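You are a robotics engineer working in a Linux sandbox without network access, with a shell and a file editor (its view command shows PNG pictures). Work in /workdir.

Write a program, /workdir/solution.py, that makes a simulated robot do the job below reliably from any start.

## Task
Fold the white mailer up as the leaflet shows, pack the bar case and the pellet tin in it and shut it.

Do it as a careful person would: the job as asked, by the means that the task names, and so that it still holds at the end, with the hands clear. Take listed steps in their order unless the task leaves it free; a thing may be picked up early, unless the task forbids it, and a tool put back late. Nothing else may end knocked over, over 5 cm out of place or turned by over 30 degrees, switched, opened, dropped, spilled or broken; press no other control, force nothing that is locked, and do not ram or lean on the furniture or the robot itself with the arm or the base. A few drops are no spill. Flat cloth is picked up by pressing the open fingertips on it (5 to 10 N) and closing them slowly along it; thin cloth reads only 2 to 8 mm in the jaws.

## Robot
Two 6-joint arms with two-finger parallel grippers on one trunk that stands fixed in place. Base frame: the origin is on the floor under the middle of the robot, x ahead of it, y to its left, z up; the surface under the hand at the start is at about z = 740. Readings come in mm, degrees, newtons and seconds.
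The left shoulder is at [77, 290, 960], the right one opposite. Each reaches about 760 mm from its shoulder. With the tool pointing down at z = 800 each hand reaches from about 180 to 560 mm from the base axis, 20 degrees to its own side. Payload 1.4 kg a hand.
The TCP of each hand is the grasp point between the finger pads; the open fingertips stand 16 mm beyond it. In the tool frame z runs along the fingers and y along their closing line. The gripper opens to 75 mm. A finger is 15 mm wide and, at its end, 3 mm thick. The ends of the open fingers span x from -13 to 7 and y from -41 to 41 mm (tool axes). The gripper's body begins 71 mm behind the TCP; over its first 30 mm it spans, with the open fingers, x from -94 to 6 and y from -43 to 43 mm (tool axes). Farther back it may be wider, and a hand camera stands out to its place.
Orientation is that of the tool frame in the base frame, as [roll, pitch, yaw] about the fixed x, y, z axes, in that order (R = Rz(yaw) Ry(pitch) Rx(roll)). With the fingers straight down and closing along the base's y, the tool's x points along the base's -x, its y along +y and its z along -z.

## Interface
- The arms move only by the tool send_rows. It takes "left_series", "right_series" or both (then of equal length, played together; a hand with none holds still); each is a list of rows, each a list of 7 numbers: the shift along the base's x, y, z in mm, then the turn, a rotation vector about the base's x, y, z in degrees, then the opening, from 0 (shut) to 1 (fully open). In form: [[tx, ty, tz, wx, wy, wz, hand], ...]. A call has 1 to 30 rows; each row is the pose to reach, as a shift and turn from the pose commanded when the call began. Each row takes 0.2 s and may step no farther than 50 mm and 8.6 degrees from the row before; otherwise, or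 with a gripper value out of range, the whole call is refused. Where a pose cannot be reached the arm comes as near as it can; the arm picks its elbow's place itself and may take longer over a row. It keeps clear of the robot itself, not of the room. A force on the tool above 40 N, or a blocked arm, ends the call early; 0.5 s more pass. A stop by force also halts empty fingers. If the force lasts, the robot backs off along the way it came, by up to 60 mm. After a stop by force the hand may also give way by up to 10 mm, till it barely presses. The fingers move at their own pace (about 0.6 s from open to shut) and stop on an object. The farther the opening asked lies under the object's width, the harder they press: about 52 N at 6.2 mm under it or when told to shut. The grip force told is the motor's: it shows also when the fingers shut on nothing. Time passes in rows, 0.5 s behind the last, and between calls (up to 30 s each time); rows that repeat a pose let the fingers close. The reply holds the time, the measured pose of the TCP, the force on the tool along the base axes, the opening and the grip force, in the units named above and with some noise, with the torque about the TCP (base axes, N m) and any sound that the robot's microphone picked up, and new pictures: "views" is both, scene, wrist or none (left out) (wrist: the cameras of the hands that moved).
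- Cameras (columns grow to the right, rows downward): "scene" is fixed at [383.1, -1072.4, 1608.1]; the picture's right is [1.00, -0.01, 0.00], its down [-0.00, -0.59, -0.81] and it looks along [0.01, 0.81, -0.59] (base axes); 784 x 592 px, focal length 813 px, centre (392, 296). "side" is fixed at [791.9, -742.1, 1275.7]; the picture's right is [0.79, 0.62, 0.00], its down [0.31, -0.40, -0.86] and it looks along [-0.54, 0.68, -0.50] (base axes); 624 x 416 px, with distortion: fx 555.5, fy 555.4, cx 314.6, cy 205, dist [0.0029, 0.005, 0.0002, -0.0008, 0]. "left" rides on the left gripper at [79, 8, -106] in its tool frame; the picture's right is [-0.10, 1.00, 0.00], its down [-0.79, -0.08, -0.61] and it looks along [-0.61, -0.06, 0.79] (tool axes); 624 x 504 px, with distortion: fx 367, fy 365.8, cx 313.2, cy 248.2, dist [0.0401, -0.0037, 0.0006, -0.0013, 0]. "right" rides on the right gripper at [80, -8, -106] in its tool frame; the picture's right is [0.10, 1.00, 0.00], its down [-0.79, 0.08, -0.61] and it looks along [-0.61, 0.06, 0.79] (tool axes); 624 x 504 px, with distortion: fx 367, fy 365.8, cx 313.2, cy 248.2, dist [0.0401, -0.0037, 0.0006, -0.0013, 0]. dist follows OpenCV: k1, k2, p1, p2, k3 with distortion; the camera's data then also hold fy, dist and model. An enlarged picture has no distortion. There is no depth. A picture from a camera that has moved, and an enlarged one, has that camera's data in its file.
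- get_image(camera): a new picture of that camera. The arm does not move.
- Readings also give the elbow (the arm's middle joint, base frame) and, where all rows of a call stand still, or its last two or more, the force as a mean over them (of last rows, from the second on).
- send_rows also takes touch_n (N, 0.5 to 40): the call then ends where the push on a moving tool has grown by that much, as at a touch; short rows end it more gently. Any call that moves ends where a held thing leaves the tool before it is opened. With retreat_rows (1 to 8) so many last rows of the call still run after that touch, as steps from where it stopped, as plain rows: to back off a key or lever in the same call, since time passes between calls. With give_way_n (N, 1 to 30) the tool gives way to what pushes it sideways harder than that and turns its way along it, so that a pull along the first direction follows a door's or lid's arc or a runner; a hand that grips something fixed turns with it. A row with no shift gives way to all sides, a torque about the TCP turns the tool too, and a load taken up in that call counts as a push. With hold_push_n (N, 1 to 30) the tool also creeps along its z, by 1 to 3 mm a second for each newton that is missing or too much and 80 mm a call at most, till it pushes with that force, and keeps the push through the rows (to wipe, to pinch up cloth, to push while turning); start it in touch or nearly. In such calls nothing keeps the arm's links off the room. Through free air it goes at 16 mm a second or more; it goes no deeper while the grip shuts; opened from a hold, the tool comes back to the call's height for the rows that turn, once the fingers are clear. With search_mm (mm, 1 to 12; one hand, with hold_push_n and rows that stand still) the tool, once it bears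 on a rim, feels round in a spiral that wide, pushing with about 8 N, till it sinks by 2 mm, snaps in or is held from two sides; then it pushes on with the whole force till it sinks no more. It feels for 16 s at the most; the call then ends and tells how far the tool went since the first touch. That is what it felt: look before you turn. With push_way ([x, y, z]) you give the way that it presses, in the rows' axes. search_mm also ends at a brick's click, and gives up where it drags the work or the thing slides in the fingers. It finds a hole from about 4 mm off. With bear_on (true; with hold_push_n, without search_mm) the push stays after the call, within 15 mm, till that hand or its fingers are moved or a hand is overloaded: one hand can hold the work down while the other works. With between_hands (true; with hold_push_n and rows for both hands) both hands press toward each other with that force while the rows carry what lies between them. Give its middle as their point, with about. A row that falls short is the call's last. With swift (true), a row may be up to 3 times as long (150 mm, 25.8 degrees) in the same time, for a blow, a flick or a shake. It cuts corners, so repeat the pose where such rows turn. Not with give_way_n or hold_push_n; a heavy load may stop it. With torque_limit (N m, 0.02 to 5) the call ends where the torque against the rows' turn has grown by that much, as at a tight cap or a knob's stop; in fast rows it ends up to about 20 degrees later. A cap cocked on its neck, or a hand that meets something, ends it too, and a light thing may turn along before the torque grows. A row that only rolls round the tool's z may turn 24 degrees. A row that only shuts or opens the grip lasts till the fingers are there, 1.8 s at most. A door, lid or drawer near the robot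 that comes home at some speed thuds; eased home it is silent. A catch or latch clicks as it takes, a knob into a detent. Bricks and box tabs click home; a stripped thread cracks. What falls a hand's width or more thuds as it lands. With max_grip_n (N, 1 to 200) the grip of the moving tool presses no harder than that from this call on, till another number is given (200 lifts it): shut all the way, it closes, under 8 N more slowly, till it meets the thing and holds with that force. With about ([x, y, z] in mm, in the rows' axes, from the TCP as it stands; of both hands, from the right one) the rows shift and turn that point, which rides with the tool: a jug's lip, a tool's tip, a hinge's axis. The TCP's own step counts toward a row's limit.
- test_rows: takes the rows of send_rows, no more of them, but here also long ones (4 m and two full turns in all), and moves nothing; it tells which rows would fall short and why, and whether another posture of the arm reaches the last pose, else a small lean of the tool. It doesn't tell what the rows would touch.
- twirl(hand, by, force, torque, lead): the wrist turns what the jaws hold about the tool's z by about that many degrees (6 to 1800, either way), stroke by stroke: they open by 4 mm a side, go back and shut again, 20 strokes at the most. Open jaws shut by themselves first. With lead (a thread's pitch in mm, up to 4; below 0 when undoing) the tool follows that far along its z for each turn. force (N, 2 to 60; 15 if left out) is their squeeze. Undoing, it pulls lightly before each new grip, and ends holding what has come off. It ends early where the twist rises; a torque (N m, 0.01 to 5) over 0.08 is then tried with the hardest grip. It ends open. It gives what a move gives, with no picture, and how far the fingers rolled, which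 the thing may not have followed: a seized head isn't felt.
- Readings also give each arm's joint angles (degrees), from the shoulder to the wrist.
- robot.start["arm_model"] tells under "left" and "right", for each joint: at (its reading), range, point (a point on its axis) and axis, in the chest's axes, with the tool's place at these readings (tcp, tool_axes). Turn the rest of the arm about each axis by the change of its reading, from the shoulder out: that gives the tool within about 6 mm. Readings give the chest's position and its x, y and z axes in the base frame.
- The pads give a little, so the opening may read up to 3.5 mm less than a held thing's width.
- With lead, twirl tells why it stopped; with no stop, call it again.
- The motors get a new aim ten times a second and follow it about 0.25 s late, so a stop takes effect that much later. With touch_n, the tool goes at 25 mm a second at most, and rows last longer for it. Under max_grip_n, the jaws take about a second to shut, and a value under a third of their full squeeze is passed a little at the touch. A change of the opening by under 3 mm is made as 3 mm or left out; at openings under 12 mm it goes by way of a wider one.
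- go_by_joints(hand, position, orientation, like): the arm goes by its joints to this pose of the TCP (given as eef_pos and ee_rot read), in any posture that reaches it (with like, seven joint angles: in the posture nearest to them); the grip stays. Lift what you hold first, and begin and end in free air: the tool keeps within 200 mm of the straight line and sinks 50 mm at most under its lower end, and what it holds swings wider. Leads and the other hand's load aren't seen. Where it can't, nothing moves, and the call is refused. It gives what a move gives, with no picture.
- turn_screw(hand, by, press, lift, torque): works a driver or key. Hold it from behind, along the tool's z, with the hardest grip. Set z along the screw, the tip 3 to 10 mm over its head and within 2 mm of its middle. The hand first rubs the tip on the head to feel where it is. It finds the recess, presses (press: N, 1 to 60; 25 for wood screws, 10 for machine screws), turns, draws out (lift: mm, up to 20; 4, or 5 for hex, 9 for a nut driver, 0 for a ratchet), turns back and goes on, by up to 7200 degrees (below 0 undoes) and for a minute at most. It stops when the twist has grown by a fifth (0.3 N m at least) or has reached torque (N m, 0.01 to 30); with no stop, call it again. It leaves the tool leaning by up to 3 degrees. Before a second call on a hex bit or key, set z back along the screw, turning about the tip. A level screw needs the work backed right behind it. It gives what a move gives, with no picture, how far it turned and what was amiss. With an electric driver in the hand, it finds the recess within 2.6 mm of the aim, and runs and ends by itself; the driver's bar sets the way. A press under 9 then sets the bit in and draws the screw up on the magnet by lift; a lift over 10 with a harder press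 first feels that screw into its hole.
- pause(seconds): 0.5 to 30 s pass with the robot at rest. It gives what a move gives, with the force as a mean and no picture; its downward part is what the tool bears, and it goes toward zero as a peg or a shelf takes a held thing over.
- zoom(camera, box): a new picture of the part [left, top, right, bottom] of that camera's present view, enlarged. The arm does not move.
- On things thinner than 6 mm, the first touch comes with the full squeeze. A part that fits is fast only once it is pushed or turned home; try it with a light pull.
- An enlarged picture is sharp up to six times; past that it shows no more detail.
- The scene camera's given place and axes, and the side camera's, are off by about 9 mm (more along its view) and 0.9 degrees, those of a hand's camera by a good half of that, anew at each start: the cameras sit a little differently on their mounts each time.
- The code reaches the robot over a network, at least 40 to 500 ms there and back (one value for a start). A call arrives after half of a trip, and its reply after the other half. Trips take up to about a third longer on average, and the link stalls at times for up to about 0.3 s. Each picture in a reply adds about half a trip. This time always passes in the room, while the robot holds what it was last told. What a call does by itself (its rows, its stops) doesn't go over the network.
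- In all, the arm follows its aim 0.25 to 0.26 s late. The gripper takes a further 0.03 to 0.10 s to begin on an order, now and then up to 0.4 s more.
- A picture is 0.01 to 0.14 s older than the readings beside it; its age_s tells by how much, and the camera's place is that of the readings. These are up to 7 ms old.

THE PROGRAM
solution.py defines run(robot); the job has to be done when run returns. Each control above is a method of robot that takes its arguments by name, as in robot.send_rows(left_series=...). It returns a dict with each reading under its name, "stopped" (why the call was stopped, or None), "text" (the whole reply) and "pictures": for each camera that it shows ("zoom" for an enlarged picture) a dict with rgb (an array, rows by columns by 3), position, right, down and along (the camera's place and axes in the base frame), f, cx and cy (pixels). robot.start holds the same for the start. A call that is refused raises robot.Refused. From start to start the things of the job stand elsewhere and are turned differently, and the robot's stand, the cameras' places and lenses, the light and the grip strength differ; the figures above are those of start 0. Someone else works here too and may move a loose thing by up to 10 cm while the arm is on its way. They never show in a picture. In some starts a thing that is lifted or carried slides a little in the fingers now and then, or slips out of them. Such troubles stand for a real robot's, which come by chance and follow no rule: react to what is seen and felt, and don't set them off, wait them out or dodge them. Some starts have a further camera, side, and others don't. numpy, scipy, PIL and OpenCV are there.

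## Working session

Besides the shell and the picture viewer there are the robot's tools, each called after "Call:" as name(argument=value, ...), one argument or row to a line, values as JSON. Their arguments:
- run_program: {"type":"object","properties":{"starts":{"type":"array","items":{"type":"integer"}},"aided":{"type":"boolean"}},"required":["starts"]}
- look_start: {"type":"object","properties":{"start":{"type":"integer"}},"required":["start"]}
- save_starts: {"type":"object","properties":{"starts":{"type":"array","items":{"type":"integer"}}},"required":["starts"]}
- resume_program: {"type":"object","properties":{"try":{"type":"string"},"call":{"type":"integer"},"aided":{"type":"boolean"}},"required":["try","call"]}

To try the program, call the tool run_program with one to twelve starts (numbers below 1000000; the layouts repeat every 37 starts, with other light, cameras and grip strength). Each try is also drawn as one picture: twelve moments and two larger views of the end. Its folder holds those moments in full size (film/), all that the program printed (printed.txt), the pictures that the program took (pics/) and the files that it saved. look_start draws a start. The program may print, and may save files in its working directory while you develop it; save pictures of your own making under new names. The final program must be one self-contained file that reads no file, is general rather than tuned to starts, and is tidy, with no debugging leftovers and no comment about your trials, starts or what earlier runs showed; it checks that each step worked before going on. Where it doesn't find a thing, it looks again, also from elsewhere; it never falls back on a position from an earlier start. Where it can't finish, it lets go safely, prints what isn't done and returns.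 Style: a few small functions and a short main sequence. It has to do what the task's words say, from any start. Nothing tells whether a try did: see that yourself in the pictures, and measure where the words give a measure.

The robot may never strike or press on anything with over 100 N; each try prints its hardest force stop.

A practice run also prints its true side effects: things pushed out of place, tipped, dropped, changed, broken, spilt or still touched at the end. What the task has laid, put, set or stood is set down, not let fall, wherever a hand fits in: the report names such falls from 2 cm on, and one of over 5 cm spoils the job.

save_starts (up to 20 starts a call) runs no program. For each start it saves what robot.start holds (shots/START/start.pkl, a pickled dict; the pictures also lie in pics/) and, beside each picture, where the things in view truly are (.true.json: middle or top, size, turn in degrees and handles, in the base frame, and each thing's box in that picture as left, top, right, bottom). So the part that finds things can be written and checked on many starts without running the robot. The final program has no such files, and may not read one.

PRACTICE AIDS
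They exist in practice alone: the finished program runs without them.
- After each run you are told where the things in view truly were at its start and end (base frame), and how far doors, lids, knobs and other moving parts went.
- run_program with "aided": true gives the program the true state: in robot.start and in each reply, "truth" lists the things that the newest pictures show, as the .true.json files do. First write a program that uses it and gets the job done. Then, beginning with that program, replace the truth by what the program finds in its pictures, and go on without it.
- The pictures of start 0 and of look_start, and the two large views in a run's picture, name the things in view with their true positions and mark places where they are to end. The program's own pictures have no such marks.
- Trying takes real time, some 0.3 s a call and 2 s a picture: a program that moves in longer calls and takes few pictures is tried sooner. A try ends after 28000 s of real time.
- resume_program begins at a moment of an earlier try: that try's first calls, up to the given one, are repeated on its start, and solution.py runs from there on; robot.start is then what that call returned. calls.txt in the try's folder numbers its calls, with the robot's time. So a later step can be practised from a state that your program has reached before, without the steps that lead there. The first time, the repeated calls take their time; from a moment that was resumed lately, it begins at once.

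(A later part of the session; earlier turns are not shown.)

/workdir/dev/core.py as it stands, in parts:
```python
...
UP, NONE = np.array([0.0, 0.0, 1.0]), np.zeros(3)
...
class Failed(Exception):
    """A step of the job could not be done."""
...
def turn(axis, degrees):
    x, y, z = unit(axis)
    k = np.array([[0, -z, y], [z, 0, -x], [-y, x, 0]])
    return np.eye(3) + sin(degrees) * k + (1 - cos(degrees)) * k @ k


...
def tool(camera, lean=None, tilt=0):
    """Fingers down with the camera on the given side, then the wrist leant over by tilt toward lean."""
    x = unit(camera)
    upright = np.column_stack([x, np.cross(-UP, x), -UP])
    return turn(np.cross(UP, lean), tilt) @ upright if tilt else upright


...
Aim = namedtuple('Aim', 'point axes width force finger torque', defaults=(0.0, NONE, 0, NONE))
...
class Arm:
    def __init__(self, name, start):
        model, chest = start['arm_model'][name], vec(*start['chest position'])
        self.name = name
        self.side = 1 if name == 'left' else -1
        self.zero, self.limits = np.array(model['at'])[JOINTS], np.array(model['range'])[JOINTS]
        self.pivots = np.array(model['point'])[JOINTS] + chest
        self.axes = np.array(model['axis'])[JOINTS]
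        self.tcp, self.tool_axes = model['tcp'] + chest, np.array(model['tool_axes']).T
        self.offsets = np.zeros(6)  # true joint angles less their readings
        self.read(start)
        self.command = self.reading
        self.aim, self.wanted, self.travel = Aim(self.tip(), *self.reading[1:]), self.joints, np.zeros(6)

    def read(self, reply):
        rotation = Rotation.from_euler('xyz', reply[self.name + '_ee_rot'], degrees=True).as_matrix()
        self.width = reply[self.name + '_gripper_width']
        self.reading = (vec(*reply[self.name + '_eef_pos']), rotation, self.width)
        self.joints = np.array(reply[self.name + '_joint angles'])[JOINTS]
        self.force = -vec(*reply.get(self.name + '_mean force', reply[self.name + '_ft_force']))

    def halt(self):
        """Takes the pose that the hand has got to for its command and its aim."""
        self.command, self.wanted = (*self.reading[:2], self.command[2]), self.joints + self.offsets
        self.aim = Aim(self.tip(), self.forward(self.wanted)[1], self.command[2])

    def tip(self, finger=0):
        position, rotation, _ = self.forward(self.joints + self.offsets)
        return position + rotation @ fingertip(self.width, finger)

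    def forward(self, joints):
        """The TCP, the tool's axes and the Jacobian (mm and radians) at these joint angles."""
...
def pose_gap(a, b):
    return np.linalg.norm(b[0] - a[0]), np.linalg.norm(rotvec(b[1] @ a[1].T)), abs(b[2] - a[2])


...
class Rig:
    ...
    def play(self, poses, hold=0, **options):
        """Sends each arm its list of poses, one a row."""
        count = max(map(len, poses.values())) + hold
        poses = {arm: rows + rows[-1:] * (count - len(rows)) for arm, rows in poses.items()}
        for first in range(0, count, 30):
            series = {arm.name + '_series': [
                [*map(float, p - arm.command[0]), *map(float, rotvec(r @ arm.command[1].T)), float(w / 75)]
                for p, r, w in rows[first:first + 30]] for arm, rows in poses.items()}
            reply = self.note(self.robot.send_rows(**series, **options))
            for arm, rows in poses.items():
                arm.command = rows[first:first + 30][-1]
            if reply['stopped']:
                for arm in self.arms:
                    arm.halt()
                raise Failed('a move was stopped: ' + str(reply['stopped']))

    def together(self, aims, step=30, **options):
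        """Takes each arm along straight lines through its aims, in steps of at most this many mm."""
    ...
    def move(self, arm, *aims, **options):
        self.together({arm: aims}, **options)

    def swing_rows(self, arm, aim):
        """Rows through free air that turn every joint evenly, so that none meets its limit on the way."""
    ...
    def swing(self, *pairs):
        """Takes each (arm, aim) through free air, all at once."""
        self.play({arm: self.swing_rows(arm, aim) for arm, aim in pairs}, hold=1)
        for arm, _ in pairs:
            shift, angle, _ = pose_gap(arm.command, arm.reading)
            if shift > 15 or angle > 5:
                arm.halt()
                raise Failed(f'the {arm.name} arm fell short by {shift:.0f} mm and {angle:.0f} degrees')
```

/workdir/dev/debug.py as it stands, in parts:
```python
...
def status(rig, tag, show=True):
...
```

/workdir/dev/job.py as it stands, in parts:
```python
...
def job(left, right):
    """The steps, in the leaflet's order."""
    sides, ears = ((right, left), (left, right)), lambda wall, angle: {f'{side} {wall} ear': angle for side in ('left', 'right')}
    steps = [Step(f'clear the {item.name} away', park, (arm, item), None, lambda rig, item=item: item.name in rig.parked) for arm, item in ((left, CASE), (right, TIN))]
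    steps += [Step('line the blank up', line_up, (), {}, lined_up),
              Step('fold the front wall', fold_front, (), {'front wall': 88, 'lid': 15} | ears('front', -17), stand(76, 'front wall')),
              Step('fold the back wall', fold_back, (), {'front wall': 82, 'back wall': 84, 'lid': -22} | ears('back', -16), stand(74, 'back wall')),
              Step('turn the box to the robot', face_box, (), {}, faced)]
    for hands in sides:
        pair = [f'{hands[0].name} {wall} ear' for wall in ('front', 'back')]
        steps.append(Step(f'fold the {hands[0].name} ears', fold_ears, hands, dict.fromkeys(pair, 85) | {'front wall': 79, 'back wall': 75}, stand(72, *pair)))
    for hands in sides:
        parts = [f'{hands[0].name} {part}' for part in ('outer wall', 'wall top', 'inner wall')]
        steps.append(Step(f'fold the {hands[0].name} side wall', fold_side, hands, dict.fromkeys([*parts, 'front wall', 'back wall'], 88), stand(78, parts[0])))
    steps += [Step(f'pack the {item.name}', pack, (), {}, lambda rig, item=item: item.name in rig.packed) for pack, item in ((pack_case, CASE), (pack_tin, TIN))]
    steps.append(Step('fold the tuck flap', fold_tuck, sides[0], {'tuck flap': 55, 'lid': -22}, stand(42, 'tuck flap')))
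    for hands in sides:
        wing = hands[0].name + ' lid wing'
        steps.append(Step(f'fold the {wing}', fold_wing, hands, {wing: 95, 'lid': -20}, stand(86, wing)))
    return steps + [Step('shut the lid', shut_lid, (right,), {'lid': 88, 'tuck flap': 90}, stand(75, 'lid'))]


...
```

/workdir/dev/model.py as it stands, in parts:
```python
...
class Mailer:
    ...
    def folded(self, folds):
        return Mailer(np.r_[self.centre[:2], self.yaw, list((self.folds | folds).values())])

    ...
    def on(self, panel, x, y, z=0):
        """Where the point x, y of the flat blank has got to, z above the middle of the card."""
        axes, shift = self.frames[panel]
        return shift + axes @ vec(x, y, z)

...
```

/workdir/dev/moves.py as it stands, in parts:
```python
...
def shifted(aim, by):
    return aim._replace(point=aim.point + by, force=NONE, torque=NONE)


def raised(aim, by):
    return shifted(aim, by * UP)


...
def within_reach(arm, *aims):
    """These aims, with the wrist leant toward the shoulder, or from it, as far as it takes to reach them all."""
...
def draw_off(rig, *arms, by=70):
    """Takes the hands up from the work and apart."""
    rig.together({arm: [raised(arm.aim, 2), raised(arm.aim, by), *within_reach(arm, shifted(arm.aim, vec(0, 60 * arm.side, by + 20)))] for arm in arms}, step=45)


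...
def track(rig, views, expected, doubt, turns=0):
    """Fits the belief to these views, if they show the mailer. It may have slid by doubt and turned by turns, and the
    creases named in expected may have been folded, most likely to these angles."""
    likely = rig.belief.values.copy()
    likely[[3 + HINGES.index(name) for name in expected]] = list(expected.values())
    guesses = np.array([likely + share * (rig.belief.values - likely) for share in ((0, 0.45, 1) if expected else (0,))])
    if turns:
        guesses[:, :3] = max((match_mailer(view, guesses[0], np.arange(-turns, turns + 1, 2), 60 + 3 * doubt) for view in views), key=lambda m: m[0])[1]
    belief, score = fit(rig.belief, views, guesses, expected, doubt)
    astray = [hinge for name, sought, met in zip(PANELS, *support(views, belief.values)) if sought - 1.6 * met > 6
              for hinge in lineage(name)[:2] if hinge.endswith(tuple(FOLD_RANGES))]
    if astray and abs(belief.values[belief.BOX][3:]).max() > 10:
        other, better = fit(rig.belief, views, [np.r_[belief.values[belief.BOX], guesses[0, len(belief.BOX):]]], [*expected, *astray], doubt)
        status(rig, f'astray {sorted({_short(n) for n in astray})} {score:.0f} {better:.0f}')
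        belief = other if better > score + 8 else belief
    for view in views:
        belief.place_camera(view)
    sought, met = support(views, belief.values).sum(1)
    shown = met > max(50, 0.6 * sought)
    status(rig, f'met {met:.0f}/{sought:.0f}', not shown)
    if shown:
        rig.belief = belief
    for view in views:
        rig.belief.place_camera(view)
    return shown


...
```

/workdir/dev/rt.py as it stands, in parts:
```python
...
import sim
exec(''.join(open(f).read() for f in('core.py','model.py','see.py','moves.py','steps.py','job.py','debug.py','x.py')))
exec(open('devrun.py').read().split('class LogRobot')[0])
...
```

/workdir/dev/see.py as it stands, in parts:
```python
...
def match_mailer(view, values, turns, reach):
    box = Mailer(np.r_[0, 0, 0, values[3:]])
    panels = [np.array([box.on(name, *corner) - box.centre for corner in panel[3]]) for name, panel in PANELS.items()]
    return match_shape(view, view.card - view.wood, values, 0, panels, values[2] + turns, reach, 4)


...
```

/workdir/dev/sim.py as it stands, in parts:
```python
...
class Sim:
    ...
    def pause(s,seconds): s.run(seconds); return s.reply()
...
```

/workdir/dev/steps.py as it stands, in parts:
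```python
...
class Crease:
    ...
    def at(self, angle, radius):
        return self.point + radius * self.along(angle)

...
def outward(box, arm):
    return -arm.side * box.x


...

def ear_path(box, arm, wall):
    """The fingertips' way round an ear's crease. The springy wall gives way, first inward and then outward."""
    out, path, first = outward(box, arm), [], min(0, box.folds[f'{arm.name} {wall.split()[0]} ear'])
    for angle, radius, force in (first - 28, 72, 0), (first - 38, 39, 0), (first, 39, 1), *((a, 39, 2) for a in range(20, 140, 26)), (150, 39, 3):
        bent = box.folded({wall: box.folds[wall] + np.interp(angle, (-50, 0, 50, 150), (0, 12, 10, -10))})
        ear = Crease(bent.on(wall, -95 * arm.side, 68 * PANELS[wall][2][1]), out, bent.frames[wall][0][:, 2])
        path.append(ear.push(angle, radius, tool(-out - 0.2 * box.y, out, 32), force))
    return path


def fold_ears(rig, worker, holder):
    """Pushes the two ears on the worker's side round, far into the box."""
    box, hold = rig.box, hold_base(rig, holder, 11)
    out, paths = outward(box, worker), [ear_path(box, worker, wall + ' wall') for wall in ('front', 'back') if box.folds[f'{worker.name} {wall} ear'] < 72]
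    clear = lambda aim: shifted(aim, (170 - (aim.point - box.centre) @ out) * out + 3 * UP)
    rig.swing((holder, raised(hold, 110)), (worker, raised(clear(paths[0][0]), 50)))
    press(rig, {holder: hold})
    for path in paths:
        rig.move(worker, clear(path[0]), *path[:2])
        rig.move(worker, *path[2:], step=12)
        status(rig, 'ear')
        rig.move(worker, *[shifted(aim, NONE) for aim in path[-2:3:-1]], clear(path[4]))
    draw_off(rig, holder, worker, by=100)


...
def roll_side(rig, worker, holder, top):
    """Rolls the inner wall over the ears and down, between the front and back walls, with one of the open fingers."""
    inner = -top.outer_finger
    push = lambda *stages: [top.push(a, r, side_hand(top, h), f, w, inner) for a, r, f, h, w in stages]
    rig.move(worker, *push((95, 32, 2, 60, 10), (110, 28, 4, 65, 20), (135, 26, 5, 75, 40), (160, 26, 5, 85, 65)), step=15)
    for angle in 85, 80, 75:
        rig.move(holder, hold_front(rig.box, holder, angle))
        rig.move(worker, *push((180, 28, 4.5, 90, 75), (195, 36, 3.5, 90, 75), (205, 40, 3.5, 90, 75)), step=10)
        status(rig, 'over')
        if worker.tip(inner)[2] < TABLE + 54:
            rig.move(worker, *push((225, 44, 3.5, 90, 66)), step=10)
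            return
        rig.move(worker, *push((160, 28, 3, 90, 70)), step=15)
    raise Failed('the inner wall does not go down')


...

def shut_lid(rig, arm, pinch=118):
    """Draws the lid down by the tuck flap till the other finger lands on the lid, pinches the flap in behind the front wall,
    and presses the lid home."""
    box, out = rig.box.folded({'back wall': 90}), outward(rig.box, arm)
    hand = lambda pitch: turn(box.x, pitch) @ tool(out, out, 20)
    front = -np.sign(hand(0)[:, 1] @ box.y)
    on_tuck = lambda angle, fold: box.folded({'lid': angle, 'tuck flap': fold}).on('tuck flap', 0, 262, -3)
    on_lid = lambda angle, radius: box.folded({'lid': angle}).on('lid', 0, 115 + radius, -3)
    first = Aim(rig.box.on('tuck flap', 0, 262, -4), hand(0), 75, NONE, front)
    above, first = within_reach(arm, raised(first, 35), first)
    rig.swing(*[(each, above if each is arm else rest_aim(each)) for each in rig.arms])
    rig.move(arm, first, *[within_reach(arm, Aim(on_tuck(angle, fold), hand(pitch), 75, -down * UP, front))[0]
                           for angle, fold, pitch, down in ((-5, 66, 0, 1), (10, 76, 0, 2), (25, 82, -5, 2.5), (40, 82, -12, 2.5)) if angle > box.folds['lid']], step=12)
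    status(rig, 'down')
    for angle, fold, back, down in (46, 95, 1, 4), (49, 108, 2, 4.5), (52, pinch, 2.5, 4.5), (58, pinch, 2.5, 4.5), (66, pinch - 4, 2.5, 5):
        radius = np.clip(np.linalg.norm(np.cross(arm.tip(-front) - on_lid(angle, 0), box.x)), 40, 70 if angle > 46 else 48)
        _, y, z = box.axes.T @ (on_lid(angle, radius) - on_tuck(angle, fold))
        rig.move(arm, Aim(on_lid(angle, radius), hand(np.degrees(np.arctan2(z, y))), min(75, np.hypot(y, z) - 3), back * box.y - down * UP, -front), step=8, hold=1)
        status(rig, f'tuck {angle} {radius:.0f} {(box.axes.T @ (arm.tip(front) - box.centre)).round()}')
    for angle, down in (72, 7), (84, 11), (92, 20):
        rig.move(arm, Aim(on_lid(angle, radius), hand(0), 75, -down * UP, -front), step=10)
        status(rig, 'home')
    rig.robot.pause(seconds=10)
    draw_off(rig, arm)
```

View /workdir/runs/030_start25/film.png

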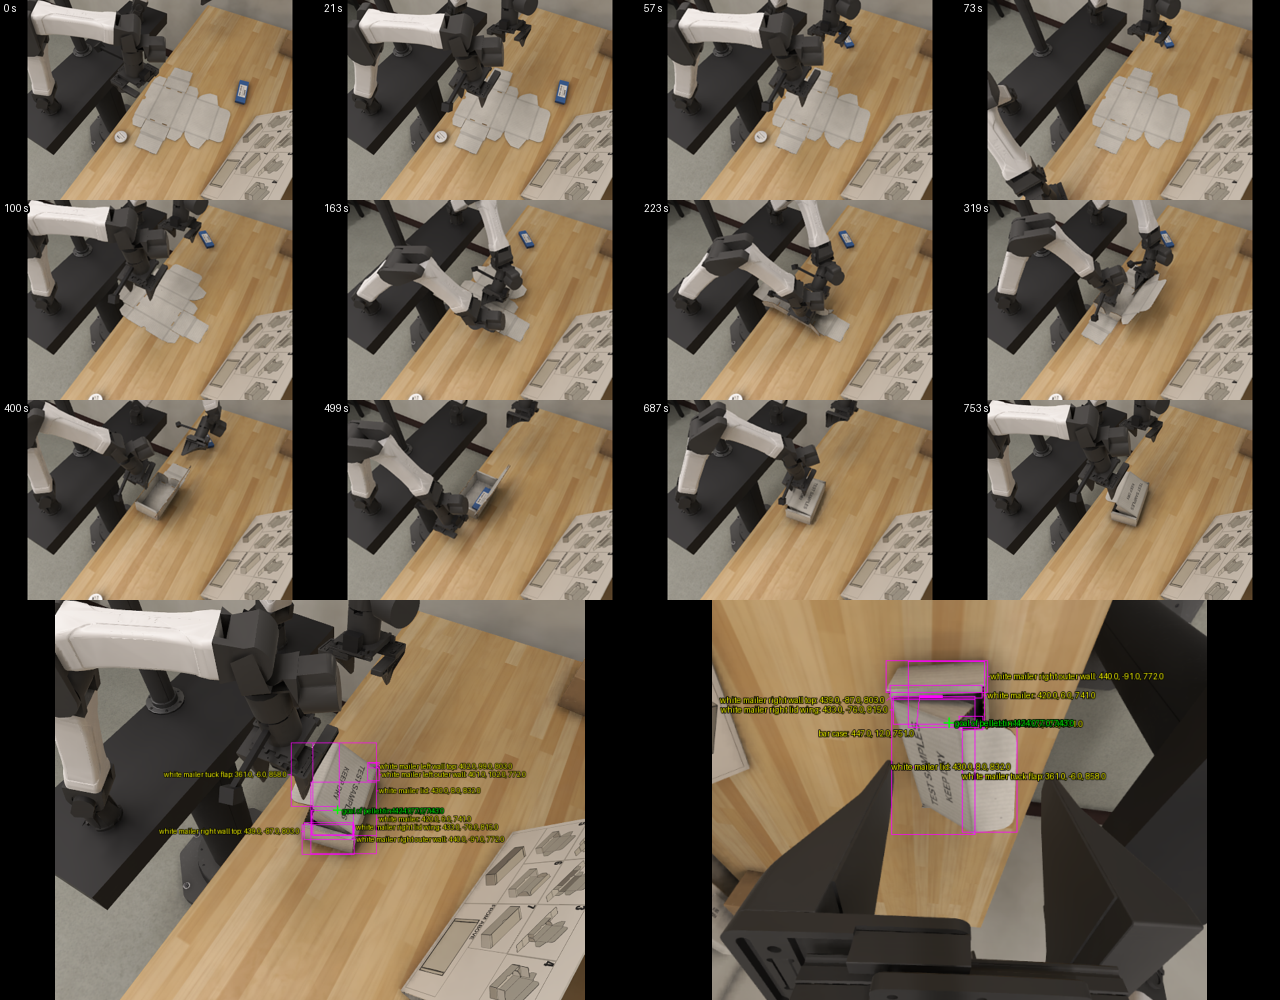

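```bash
cd /workdir/dev; export OMP_NUM_THREADS=1; rm -rf ../dev_bak3; cp -r ../dev ../dev_bak3; python3 - <<'E'
import re
def sub(f,a,b):
    s=open(f).read(); assert s.count(a)==1,(f,a,s.count(a)); open(f,'w').write(s.replace(a,b))
s=open('steps.py').read()
s=s[:s.index('def shut_lid')]+'''def shut_lid(rig, worker, holder):
    """Draws the lid down by the tuck flap, pushes the flap in behind the front wall while the other hand backs the box,
    and presses the lid home."""
    box, out = rig.box.folded({'back wall': 90}), outward(rig.box, worker)
    hand = lambda pitch: turn(box.x, pitch) @ tool(out, out, 25)

    def on_tuck(lid, tuck, back, down):
        point = box.folded({'lid': lid, 'tuck flap': tuck}).on('tuck flap', 0, 258, -3)
        return within_reach(worker, Aim(point, hand(np.interp(lid + tuck, (80, 160), (0, 28))), 0, back * box.y - down * UP))[0]
    on_lid = lambda lid, down: Aim(box.folded({'lid': lid}).on('lid', 0, 200, -3), hand(0), 0, -down * UP)
    backing = lambda gap, force: Aim(box.at(0, 58 + gap, 42), turn(box.x, -16) @ tool(-out, -out, 50), 0, -force * box.y)
    first = on_tuck(box.folds['lid'], box.folds['tuck flap'], 0, 0)
    rig.swing((worker, within_reach(worker, raised(first, 35))[0]), (holder, within_reach(holder, shifted(backing(20, 0), 90 * UP - 190 * out))[0]))
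    rig.move(worker, first, *[on_tuck(*stage) for stage in ((-5, 66, 0, 1), (10, 76, 0, 2), (24, 82, 0.5, 2.5), (36, 84, 1, 2.5)) if stage[0] > box.folds['lid']], step=12)
    status(rig, 'down')
    rig.move(holder, shifted(backing(15, 0), -130 * out), backing(15, 0), backing(0, 0), step=25)
    status(rig, 'backed')
    for lid, tuck, force in (40, 95, 3), (44, 108, 5), (47, 116, 6.5), (56, 116, 6.5), (66, 114, 6), (67, 104, 0):
        rig.together({worker: [on_tuck(max(lid, box.folds['lid'] - 4), tuck, force, 2.5)], holder: [backing(0, force)]}, step=8)
        status(rig, f'tuck {lid}')
    rig.together({worker: [shifted(worker.aim, 10 * UP - 12 * box.y), raised(on_lid(60, 0), 25)._replace(point=box.at(0, -62, 130)), raised(on_lid(60, 0), 22)],
                  holder: [backing(15, 0), shifted(backing(15, 0), -130 * out), shifted(backing(15, 0), 80 * UP - 180 * out)]})
    status(rig, 'free')
    for stage in (66, 1), (76, 5), (86, 10), (92, 16):
        rig.move(worker, on_lid(*stage), step=10)
        status(rig, 'home')
    rig.robot.pause(seconds=20)
    draw_off(rig, worker)
'''
open('steps.py','w').write(s)
sub('job.py',"shut_lid, (right,),","shut_lid, sides[0],")
sub('core.py','''        """Takes the pose that the hand has got to for its command and its aim."""
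        self.command, self.wanted = (*self.reading[:2], self.command[2]), self.joints + self.offsets
        self.aim = Aim(self.tip(), self.forward(self.wanted)[1], self.command[2])
''','''        """Takes the pose that the hand has got to for its command, as the robot does after a stop."""
        self.command = (*self.reading[:2], self.command[2])

    def present_aim(self):
        return Aim(self.tip(), self.forward(self.joints + self.offsets)[1], self.command[2])
''')
sub('core.py',"self.aim, self.wanted, self.travel = Aim(self.tip(), *self.reading[1:]), self.joints, np.zeros(6)","self.aim, self.wanted, self.travel = self.present_aim(), self.joints, np.zeros(6)")
sub('core.py','''        self.play({arm: self.swing_rows(arm, aim) for arm, aim in pairs}, hold=1)
        for arm, _ in pairs:
            shift, angle, _ = pose_gap(arm.command, arm.reading)
            if shift > 15 or angle > 5:
                arm.halt()
                raise Failed(f'the {arm.name} arm fell short by {shift:.0f} mm and {angle:.0f} degrees')
''','''        for _ in range(2):
            self.play({arm: self.swing_rows(arm, aim) for arm, aim in pairs}, hold=1)
            pairs = [(arm, aim) for arm, aim in pairs if np.greater(pose_gap(arm.command, arm.reading)[:2], (15, 5)).any()]
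            if not pairs:
                return
            for arm, _ in pairs:
                arm.halt()
        raise Failed(f'the {pairs[0][0].name} arm fell short of its aim')
''')
sub('moves.py','''        arm.halt()
        aim = arm.aim._replace(width=min(75, arm.width + 20))
''','''        aim = arm.present_aim()._replace(width=min(75, arm.width + 20))
''')
sub('steps.py',"(150, 39, 3):","(150, 39, last):")
sub('steps.py',"def ear_path(box, arm, wall):","def ear_path(box, arm, wall, last):")
sub('steps.py',"[ear_path(box, worker, wall + ' wall') for wall in ('front', 'back') if","[ear_path(box, worker, wall + ' wall', last) for wall, last in (('front', 3.3), ('back', 4.5)) if")
sub('steps.py',"for angle in 85, 80, 75:","for angle in 85, 88, 82:")
E
ls /tmp/*.sim; python3 rt.py packed w '12..14' 2>&1 | tail -4 | cut -c1-250
```

```text
/tmp/A.sim
/tmp/A2.sim
/tmp/A3.sim
/tmp/B.sim
/tmp/B2.sim
/tmp/F.sim
/tmp/case.sim
/tmp/ears.sim
/tmp/ears1.sim
/tmp/ears76.sim
/tmp/ears88.sim
/tmp/ears90.sim
/tmp/faced.sim
/tmp/packed.sim
/tmp/shut.sim
/tmp/side.sim
/tmp/side1.sim
/tmp/side2.sim
/tmp/wings.sim
/tmp/x.sim
/tmp/xx.sim
wing: BW84 lid-15 LLW143 @b-0,31,10,0 @p3,-16,10 | L -62,58,121 e -5,7,1 F 5,-4,-1 w28
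pinched: at362,3,-89 BW87 lid-8 LLW180 @b-1,31,10,0 @p2,-16,10 | L -58,66,118 e -6,1,1 F 5,2,-2 w4 right j5 x tuck flap
let go: BW84 lid-19 LLW102 | L -132,44,156 e -1,1,1 F -1,2,1 right j5 x tuck flap
seen: box 363,4,-89 FW82 BW85 lid-19 TF56 RFE80 RBE80 RLW99 ROW86 RWT60 RIW82 LFE80 LBE81 LLW95 LOW88 LWT75 LIW85 | LLW99
```

```bash
cd /workdir/dev; export OMP_NUM_THREADS=1; python3 rt.py w x '15..15' '[((0,-480,200),(0,0,80))]' 2>&1 | cut -c1-250
```

```text
down: box 363,4,-89 FW82 BW85 lid-19 TF56 RFE80 RBE80 RLW99 ROW86 RWT60 RIW82 LFE80 LBE81 LLW95 LOW88 LWT75 LIW85 | at362,3,-89 FW84 BW84 lid-19 TF55 RFE90 RBE90 ROW90 RWT90 RIW90 RLW99 LFE90 LBE90 LOW90 LWT90 LIW90 LLW99 @b-1,31,10,0 @p2,-16,10 | L 
backed: at343,-58,-103 BW88 lid-17 LLW100 @b-0,32,10,0 @p3,-16,10 | L -1,59,42 e -1,1,-0 F -0,-5,0 left finger 2 x lid
tuck 40: at333,-63,-100 BW89 lid-20 @b-0,31,10,0 @p2,-16,10 | L -1,44,41 e -1,-14,-1 F 1,-4,-0 | R 7,-32,115 e 7,10,-2 F 2,-3,-0 left finger 2 x lid
tuck 44: at323,-70,-97 BW87 LLW99 @b-2,31,10,0 @p1,-17,10 | L -1,30,41 e -1,-28,-1 F 1,-3,-1 | R 8,-20,111 e 8,19,6 F -0,-1,-2 left finger 2 x lid
tuck 47: at315,-74,-95 BW86 lid-22 @b-1,31,10,0 @p2,-16,10 | L -1,20,41 e -1,-38,-1 F 1,-2,-1 | R 9,-11,107 e 9,26,9 F -0,-1,-2 left finger 2 x lid
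tuck 56: @p2,-17,10 | R 9,-15,92 e 9,25,9 F -0,-2,-2 left finger 2 x lid
tuck 66: at315,-75,-95 BW85 @b-2,31,10,1 @p1,-17,10 | R 8,-21,75 e 8,23,8 F -0,-2,-2 left finger 2 x lid
tuck 67: BW84 lid-19 @b-2,31,10,0 | L 1,51,40 e 1,-7,-2 F -0,1,1 | R 9,-56,56 e 9,-5,-9 F 2,-3,1 left finger 2 x lid
free: | L -181,75,125 e -1,2,3 F -1,2,1 | R -0,-18,129 e -0,0,-0 F -2,4,1
home: | R 3,-25,95 e 3,-3,-5 F -0,-2,-1
home: | R 13,-38,69 e 13,-11,-17 F -0,-2,-2
home: RLW96 | R 27,-52,41 e 27,-22,-30 F -0,-2,-2 right rail x left lid wing
home: RLW98 LLW100 @p2,-17,10 | R 44,-67,17 e 44,-36,-45 F -0,-2,-1 right rail x left lid wing
astray ['BW', 'FW', 'LBE', 'LFE', 'LOW', 'RBE', 'RFE', 'ROW', 'TF', 'lid'] -78 12: at316,-75,-95 RLW99 LLW99 @b-2,31,10,1 right j5 x tuck flap right rail x left lid wing
met 200/469:
astray ['BW', 'FW', 'LBE', 'LFE', 'LOW', 'RBE', 'ROW', 'TF', 'lid'] -22 27:
met 242/537:
FAILED the mailer was lost from sight
```

View /tmp/f.png

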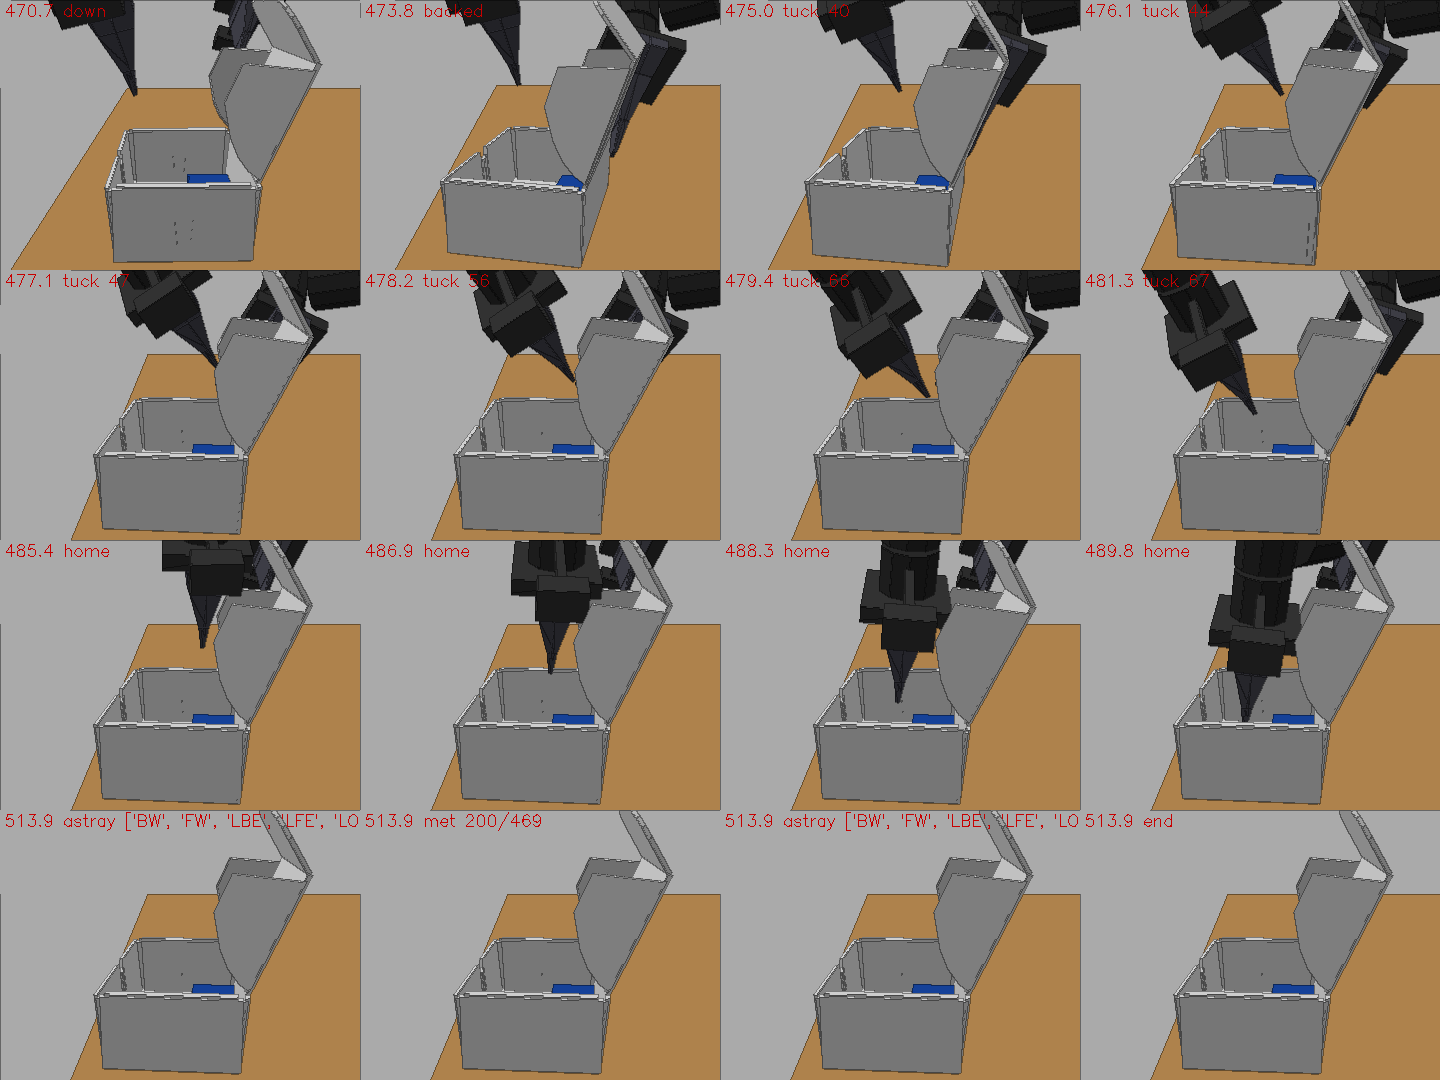

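```bash
cd /workdir/dev; export OMP_NUM_THREADS=1; cat > ed.py <<'E'
def sub(f,a,b):
    s=open('/workdir/dev/'+f).read(); assert s.count(a)==1,(f,a,s.count(a)); open('/workdir/dev/'+f,'w').write(s.replace(a,b))
def fn(f,name,new):
    import re
    s=open('/workdir/dev/'+f).read(); m=re.search(rf'^def {name}\(.*?(?=^\S|\Z)',s,re.S|re.M); assert m,name
    tail='\n\n\n' if m.end()<len(s) else '\n'
    open('/workdir/dev/'+f,'w').write(s[:m.start()]+(new.strip('\n')+tail if new.strip() else '')+s[m.end():])
E
python3 - <<'E'
from ed import *
sub('steps.py',"first = on_tuck(box.folds['lid'], box.folds['tuck flap'], 0, 0)","first = on_tuck(box.folds['lid'] + rig.box.folds['back wall'] - 90, box.folds['tuck flap'], 0, 0)._replace(point=rig.box.on('tuck flap', 0, 256, -4))")
sub('moves.py',"""        guesses[:, :3] = max((match_mailer(view, guesses[0], np.arange(-turns, turns + 1, 2), 60 + 3 * doubt) for view in views), key=lambda m: m[0])[1]
""","""        for guess in guesses:
            guess[:3] = max((match_mailer(view, guess, np.arange(-turns, turns + 1, 2), 60 + 3 * doubt) for view in views), key=lambda m: m[0])[1]
""")
E
python3 rt.py w x '15..15' '[((0,-480,200),(0,0,80))]' 2>&1 | cut -c1-250
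```

```text
down: box 363,4,-89 FW82 BW85 lid-19 TF56 RFE80 RBE80 RLW99 ROW86 RWT60 RIW82 LFE80 LBE81 LLW95 LOW88 LWT75 LIW85 | at362,3,-89 FW84 BW90 lid39 TF82 RFE90 RBE90 ROW90 RWT90 RIW90 RLW99 LFE90 LBE90 LOW90 LWT90 LIW90 LLW99 @b-1,31,10,0 @p2,-17,10 | L -
backed: @p2,-16,10 | L 0,58,42 e 0,-0,0 F -0,-5,1
tuck 40: TF100 | R 2,-38,121 e 2,4,4 F 2,-0,-4
tuck 44: BW89 lid43 TF115 | R 2,-33,112 e 2,6,7 F -1,4,-7
tuck 47: lid52 | R 2,-38,100 e 2,-2,2 F -1,9,-9
tuck 56: lid64 | R 2,-44,81 e 2,-3,-2 F -0,7,-6
tuck 66: lid74 | R 2,-46,63 e 2,-2,-3 F 0,5,-4
tuck 67: at363,3,-88 BW90 TF98 @p1,-17,10 | R 3,-56,60 e 3,-5,-6 F 2,-3,-0
free: at364,3,-88 tilt7 BW84 lid45 TF87 @b-1,31,5,0 t7 @p1,-16,12 t7 | L -181,75,125 e -1,2,3 F -1,2,1 | R -2,-26,132 e -2,-8,3 F -2,5,-1
home: at379,2,-86 tilt0 lid58 @b-1,31,10,0 @p2,-16,10 | R 2,-35,97 e 2,-13,-3 F -0,-0,-3
home: at384,-0,-85 BW90 lid65 TF82 @b-0,31,10,0 @p3,-16,10 | R 8,-45,72 e 8,-17,-14 F 0,-1,-3
home: at385,-1,-85 lid61 @b-1,30,10,0 @p2,-17,10 | R 27,-57,41 e 27,-27,-30 F -0,-1,-2
home: at385,-1,-84 lid69 TF73 @p1,-17,10 | R 39,-68,20 e 39,-37,-43 F 1,-1,-3 right rail x lid
astray ['BW', 'FW', 'LBE', 'LFE', 'LLW', 'LOW', 'RFE', 'RLW', 'ROW', 'lid'] -44 96: at394,5,-86 BW84 lid41 TF61 @b-2,30,10,1 @p2,-17,10 right rail x lid
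met 303/517:
seen: box 393,6,-86 FW82 BW84 lid42 TF61 RFE80 RBE80 RLW100 ROW88 RWT60 RIW82 LFE80 LBE81 LLW96 LOW87 LWT75 LIW85 |
down: | L -193,79,129 e -3,1,-3 F 0,2,1 | R -0,-39,145 e -0,-2,-2 F 0,-1,-1
backed: at393,6,-85 BW88 @b-0,31,10,0 @p3,-16,10 | L 0,59,43 e 0,1,1 F -1,-5,0
tuck 40: lid50 TF88 | R 0,-44,115 e 0,-2,-2 F 2,-0,-2
tuck 44: lid52 TF109 | R 0,-38,106 e 0,1,1 F 2,2,-3
tuck 47: lid57 TF115 | R 0,-38,98 e 0,-2,0 F -1,7,-6
tuck 56: lid67 | R 1,-44,81 e 1,-3,-2 F 0,6,-5
tuck 66: BW89 lid77 TF113 | R 1,-47,63 e 1,-3,-3 F 0,5,-4
tuck 67: at394,5,-85 BW90 lid74 TF98 @b-1,30,10,0 @p2,-17,10 | L 0,57,43 e 0,-1,1 F -0,-4,0 | R 2,-56,59 e 2,-5,-7 F 2,-4,0
free: tilt7 BW84 lid48 TF83 @b-1,31,6,0 t7 @p2,-15,11 t7 | L -181,75,125 e -1,2,3 F -1,2,1 | R -2,-26,132 e -2,-8,2 F -2,6,-1
home: at408,5,-82 tilt0 lid62 TF85 @b-1,31,10,0 @p2,-16,10 | R 2,-35,97 e 2,-13,-3 F -0,-0,-3
home: at411,4,-82 BW90 lid70 TF80 @p3,-17,10 | R 7,-46,71 e 7,-19,-15 F 0,-1,-3
home: at412,4,-82 lid67 TF82 @b-1,30,10,0 @p3,-18,10 | R 24,-59,39 e 24,-29,-32 F -0,-1,-2
home: lid71 TF74 | R 35,-71,16 e 35,-40,-46 F 1,-1,-3 right rail x lid
astray ['BW', 'FW', 'LFE', 'LLW', 'LOW', 'RFE', 'RLW', 'ROW', 'TF', 'lid'] -9 108: at425,14,-83 BW84 lid46 TF64 @b-0,30,10,0 @p2,-17,10 right rail x lid
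met 348/600:
seen: box 424,14,-83 FW82 BW84 lid47 TF63 RFE80 RBE80 RLW100 ROW89 RWT60 RIW82 LFE80 LBE81 LLW97 LOW87 LWT75 LIW85 |
down: | L -194,78,128 e -4,0,-4 F 0,3,2 | R -1,-47,134 e -1,-2,-2 F 1,-1,-1
backed: at424,14,-83 BW88 @b-0,31,10,0 @p2,-16,10 | L 1,59,43 e 1,1,1 F -1,-6,0
tuck 40: lid54 TF86 | R 1,-48,109 e 1,-2,-3 F 2,-1,-2
tuck 44: TF108 | R 1,-39,105 e 1,0,0 F 2,2,-3
tuck 47: lid58 TF115 | R 1,-38,98 e 1,-2,0 F -0,7,-6
tuck 56: lid68 | R 1,-44,80 e 1,-3,-3 F 0,6,-4
tuck 66: lid78 TF112 | R 1,-47,62 e 1,-3,-4 F 0,4,-4
tuck 67: at424,13,-83 BW90 lid76 TF97 @b-1,31,10,0 | L 0,57,43 e 0,-1,1 F -1,-4,0 | R 2,-57,59 e 2,-5,-7 F 2,-4,0
free: BW88 lid71 | L -181,75,125 e -1,2,3 F -1,3,1 | R 0,-18,129 e 0,0,-0 F -2,5,1
home: BW90 lid66 TF67 | R 2,-23,98 e 2,-1,-1 F -0,-2,-3
home: FW85 lid80 TF62 | R 2,-29,78 e 2,-2,-8 F 0,-3,-4
home: FW90 lid86 TF51 | R 2,-31,70 e 2,0,-1 F 1,-5,-13
home: TF42
seen: box 424,13,-83 FW82 BW84 lid52 TF66 RFE80 RBE80 RLW101 ROW90 RWT60 RIW82 LFE80 LBE81 LLW97 LOW88 LWT75 LIW85 | FW84 BW84 lid52 TF67
FAILED it was not possible to shut the lid
```

View /tmp/f.png

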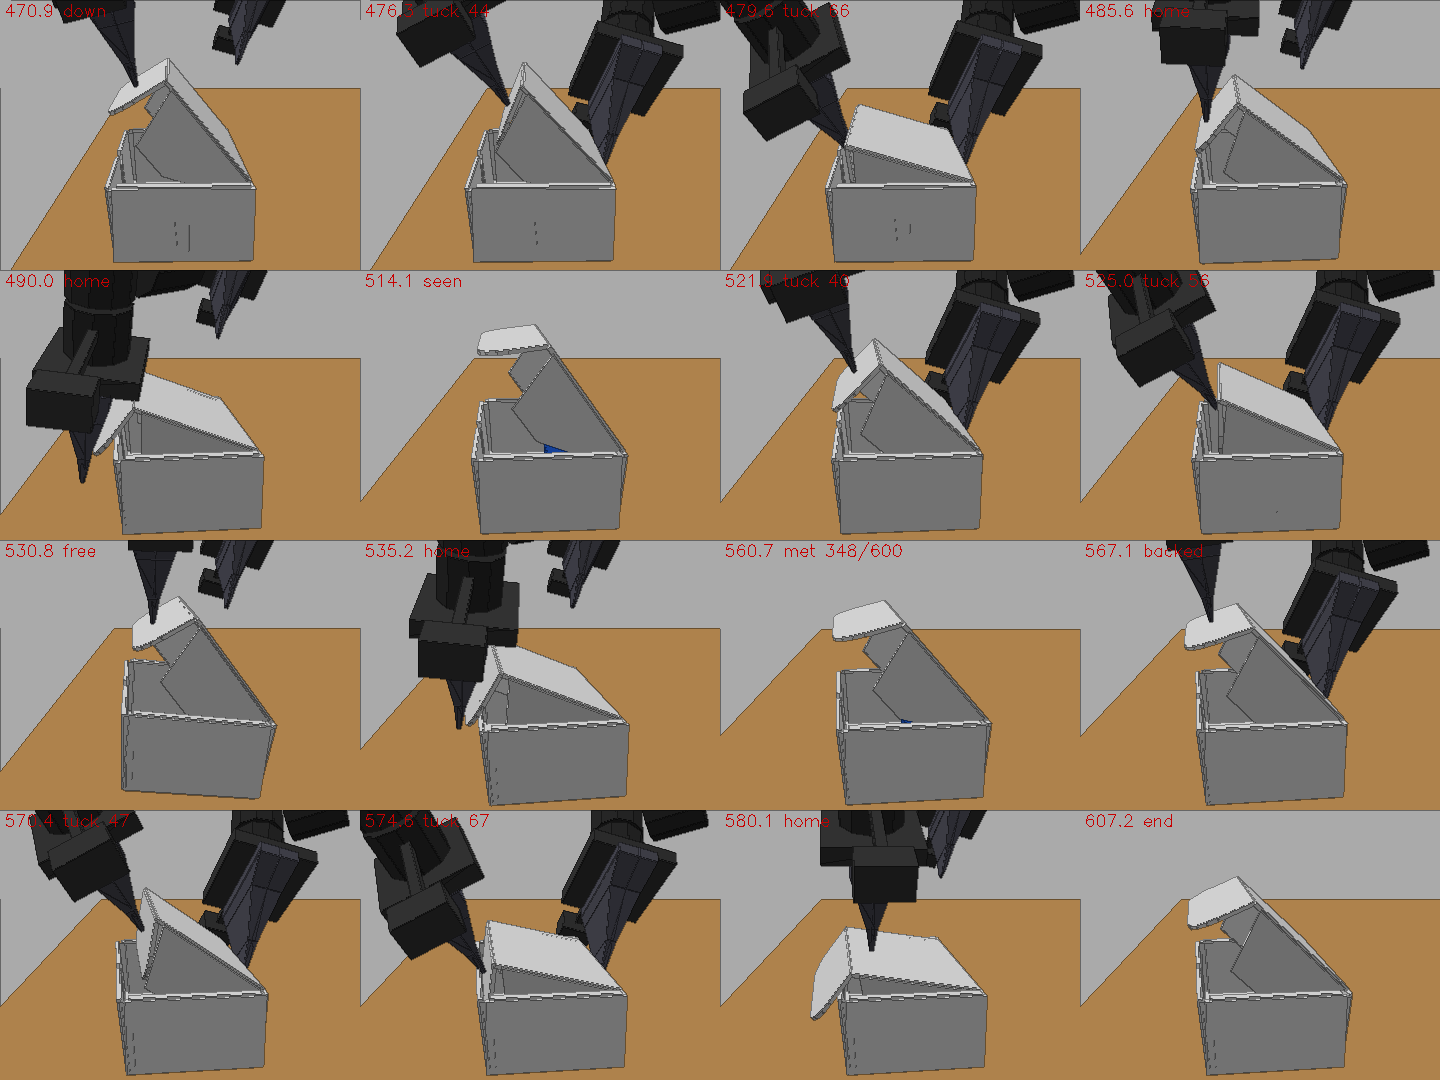

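```bash
cd /workdir/dev; export OMP_NUM_THREADS=1; python3 - <<'E'
from ed import *
fn('steps.py','shut_lid','''
def shut_lid(rig, worker, holder):
    """One finger draws the lid down by the tuck flap and, while the other hand backs the box, pushes the flap in behind
    the front wall. The second finger then presses the lid home."""
    box, out = rig.box.folded({'back wall': 90}), outward(rig.box, worker)
    hand = lambda pitch: turn(box.x, pitch) @ tool(out, out, 25)
    front = -np.sign(hand(0)[:, 1] @ box.y)

    def on_tuck(lid, tuck, back, down):
        point = box.folded({'lid': lid, 'tuck flap': tuck}).on('tuck flap', 0, 258, -3)
        return within_reach(worker, Aim(point, hand(np.interp(lid + tuck, (40, 110), (0, 30))), 50, back * box.y - down * UP, front))[0]
    on_lid = lambda lid, pitch, down: Aim(box.folded({'lid': lid}).on('lid', 0, 175, -3), hand(pitch), 50, -down * UP, -front)
    backing = lambda gap, force: Aim(box.at(0, 58 + gap, 42), turn(box.x, -16) @ tool(-out, -out, 50), 0, -force * box.y)
    aside = within_reach(holder, shifted(backing(20, 0), 90 * UP - 190 * out))[0]
    first = on_tuck(box.folds['lid'], box.folds['tuck flap'], 0, 0)._replace(point=rig.box.on('tuck flap', 0, 258, -4))
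    rig.swing((worker, within_reach(worker, raised(first, 35))[0]), (holder, aside))
    rig.move(worker, first, *[on_tuck(*stage) for stage in ((-5, 66, 0, 1), (10, 76, 0, 2), (24, 82, 0.5, 2.5), (36, 84, 1, 2.5)) if stage[0] > box.folds['lid']], step=12)
    status(rig, 'down')
    rig.move(holder, shifted(backing(15, 0), -130 * out), backing(15, 0), backing(0, 0), step=25)
    status(rig, 'backed')
    for lid, tuck, force in (40, 95, 3), (44, 108, 5), (47, 116, 6.5), (56, 116, 6.5), (64, 114, 6):
        rig.together({worker: [on_tuck(max(lid, box.folds['lid'] - 6), tuck, force, 2.5)], holder: [backing(0, force)]}, step=8)
        status(rig, f'tuck {lid}')
    for lid, pitch, down, force in (74, 16, 5, 3), (82, 2, 9, 0), (92, -8, 16, 0):
        rig.together({worker: [on_lid(lid, pitch, down)._replace(force=force * box.y - down * UP)], holder: [backing(3 - force, force)]}, step=8)
        status(rig, 'home')
    rig.move(holder, backing(15, 0), shifted(backing(15, 0), -130 * out), aside)
    rig.robot.pause(seconds=20)
    draw_off(rig, worker)
''')
E
python3 rt.py w x '15..15' '[((0,-480,200),(0,0,80))]' 2>&1 | cut -c1-250
```

```text
down: box 363,4,-89 FW82 BW85 lid-19 TF56 RFE80 RBE80 RLW99 ROW86 RWT60 RIW82 LFE80 LBE81 LLW95 LOW88 LWT75 LIW85 | at362,3,-89 FW84 BW90 lid38 TF84 RFE90 RBE90 ROW90 RWT90 RIW90 RLW99 LFE90 LBE90 LOW90 LWT90 LIW90 LLW99 @b-1,31,10,0 @p2,-17,10 | L -
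backed: @p2,-16,10 | L 0,58,42 e 0,-0,0 F -0,-5,1
tuck 40: TF100 | R 3,-38,121 e 3,5,3 F -1,3,-6 w50
tuck 44: lid42 TF115 | R 2,-33,112 e 2,7,7 F -0,7,-8 w50
tuck 47: BW89 lid51 | R 3,-39,100 e 3,-2,2 F -0,10,-8 w51
tuck 56: lid63 | R 3,-44,81 e 3,-3,-3 F -0,6,-6 w51
tuck 64: lid71 | R 3,-46,67 e 3,-2,-3 F -0,5,-4 w51
home: BW90 lid76 TF97 | R 3,-4,79 e 3,-2,-3 F -2,7,-5 w50
home: lid92 TF88 | R 4,-6,63 e 4,-1,-11 F -0,2,-4 w50
home: ('hands', (20, 483.8, 'left rail', 'right finger-1 2'))
seen: box 362,4,-89 FW82 BW89 lid81 TF86 RFE80 RBE81 RLW99 ROW86 RWT60 RIW82 LFE80 LBE82 LLW95 LOW89 LWT75 LIW85 | lid88 TF90 @p2,-17,10 ('hands', (20, 484.0, 'left rail', 'right finger-1 2'))
```

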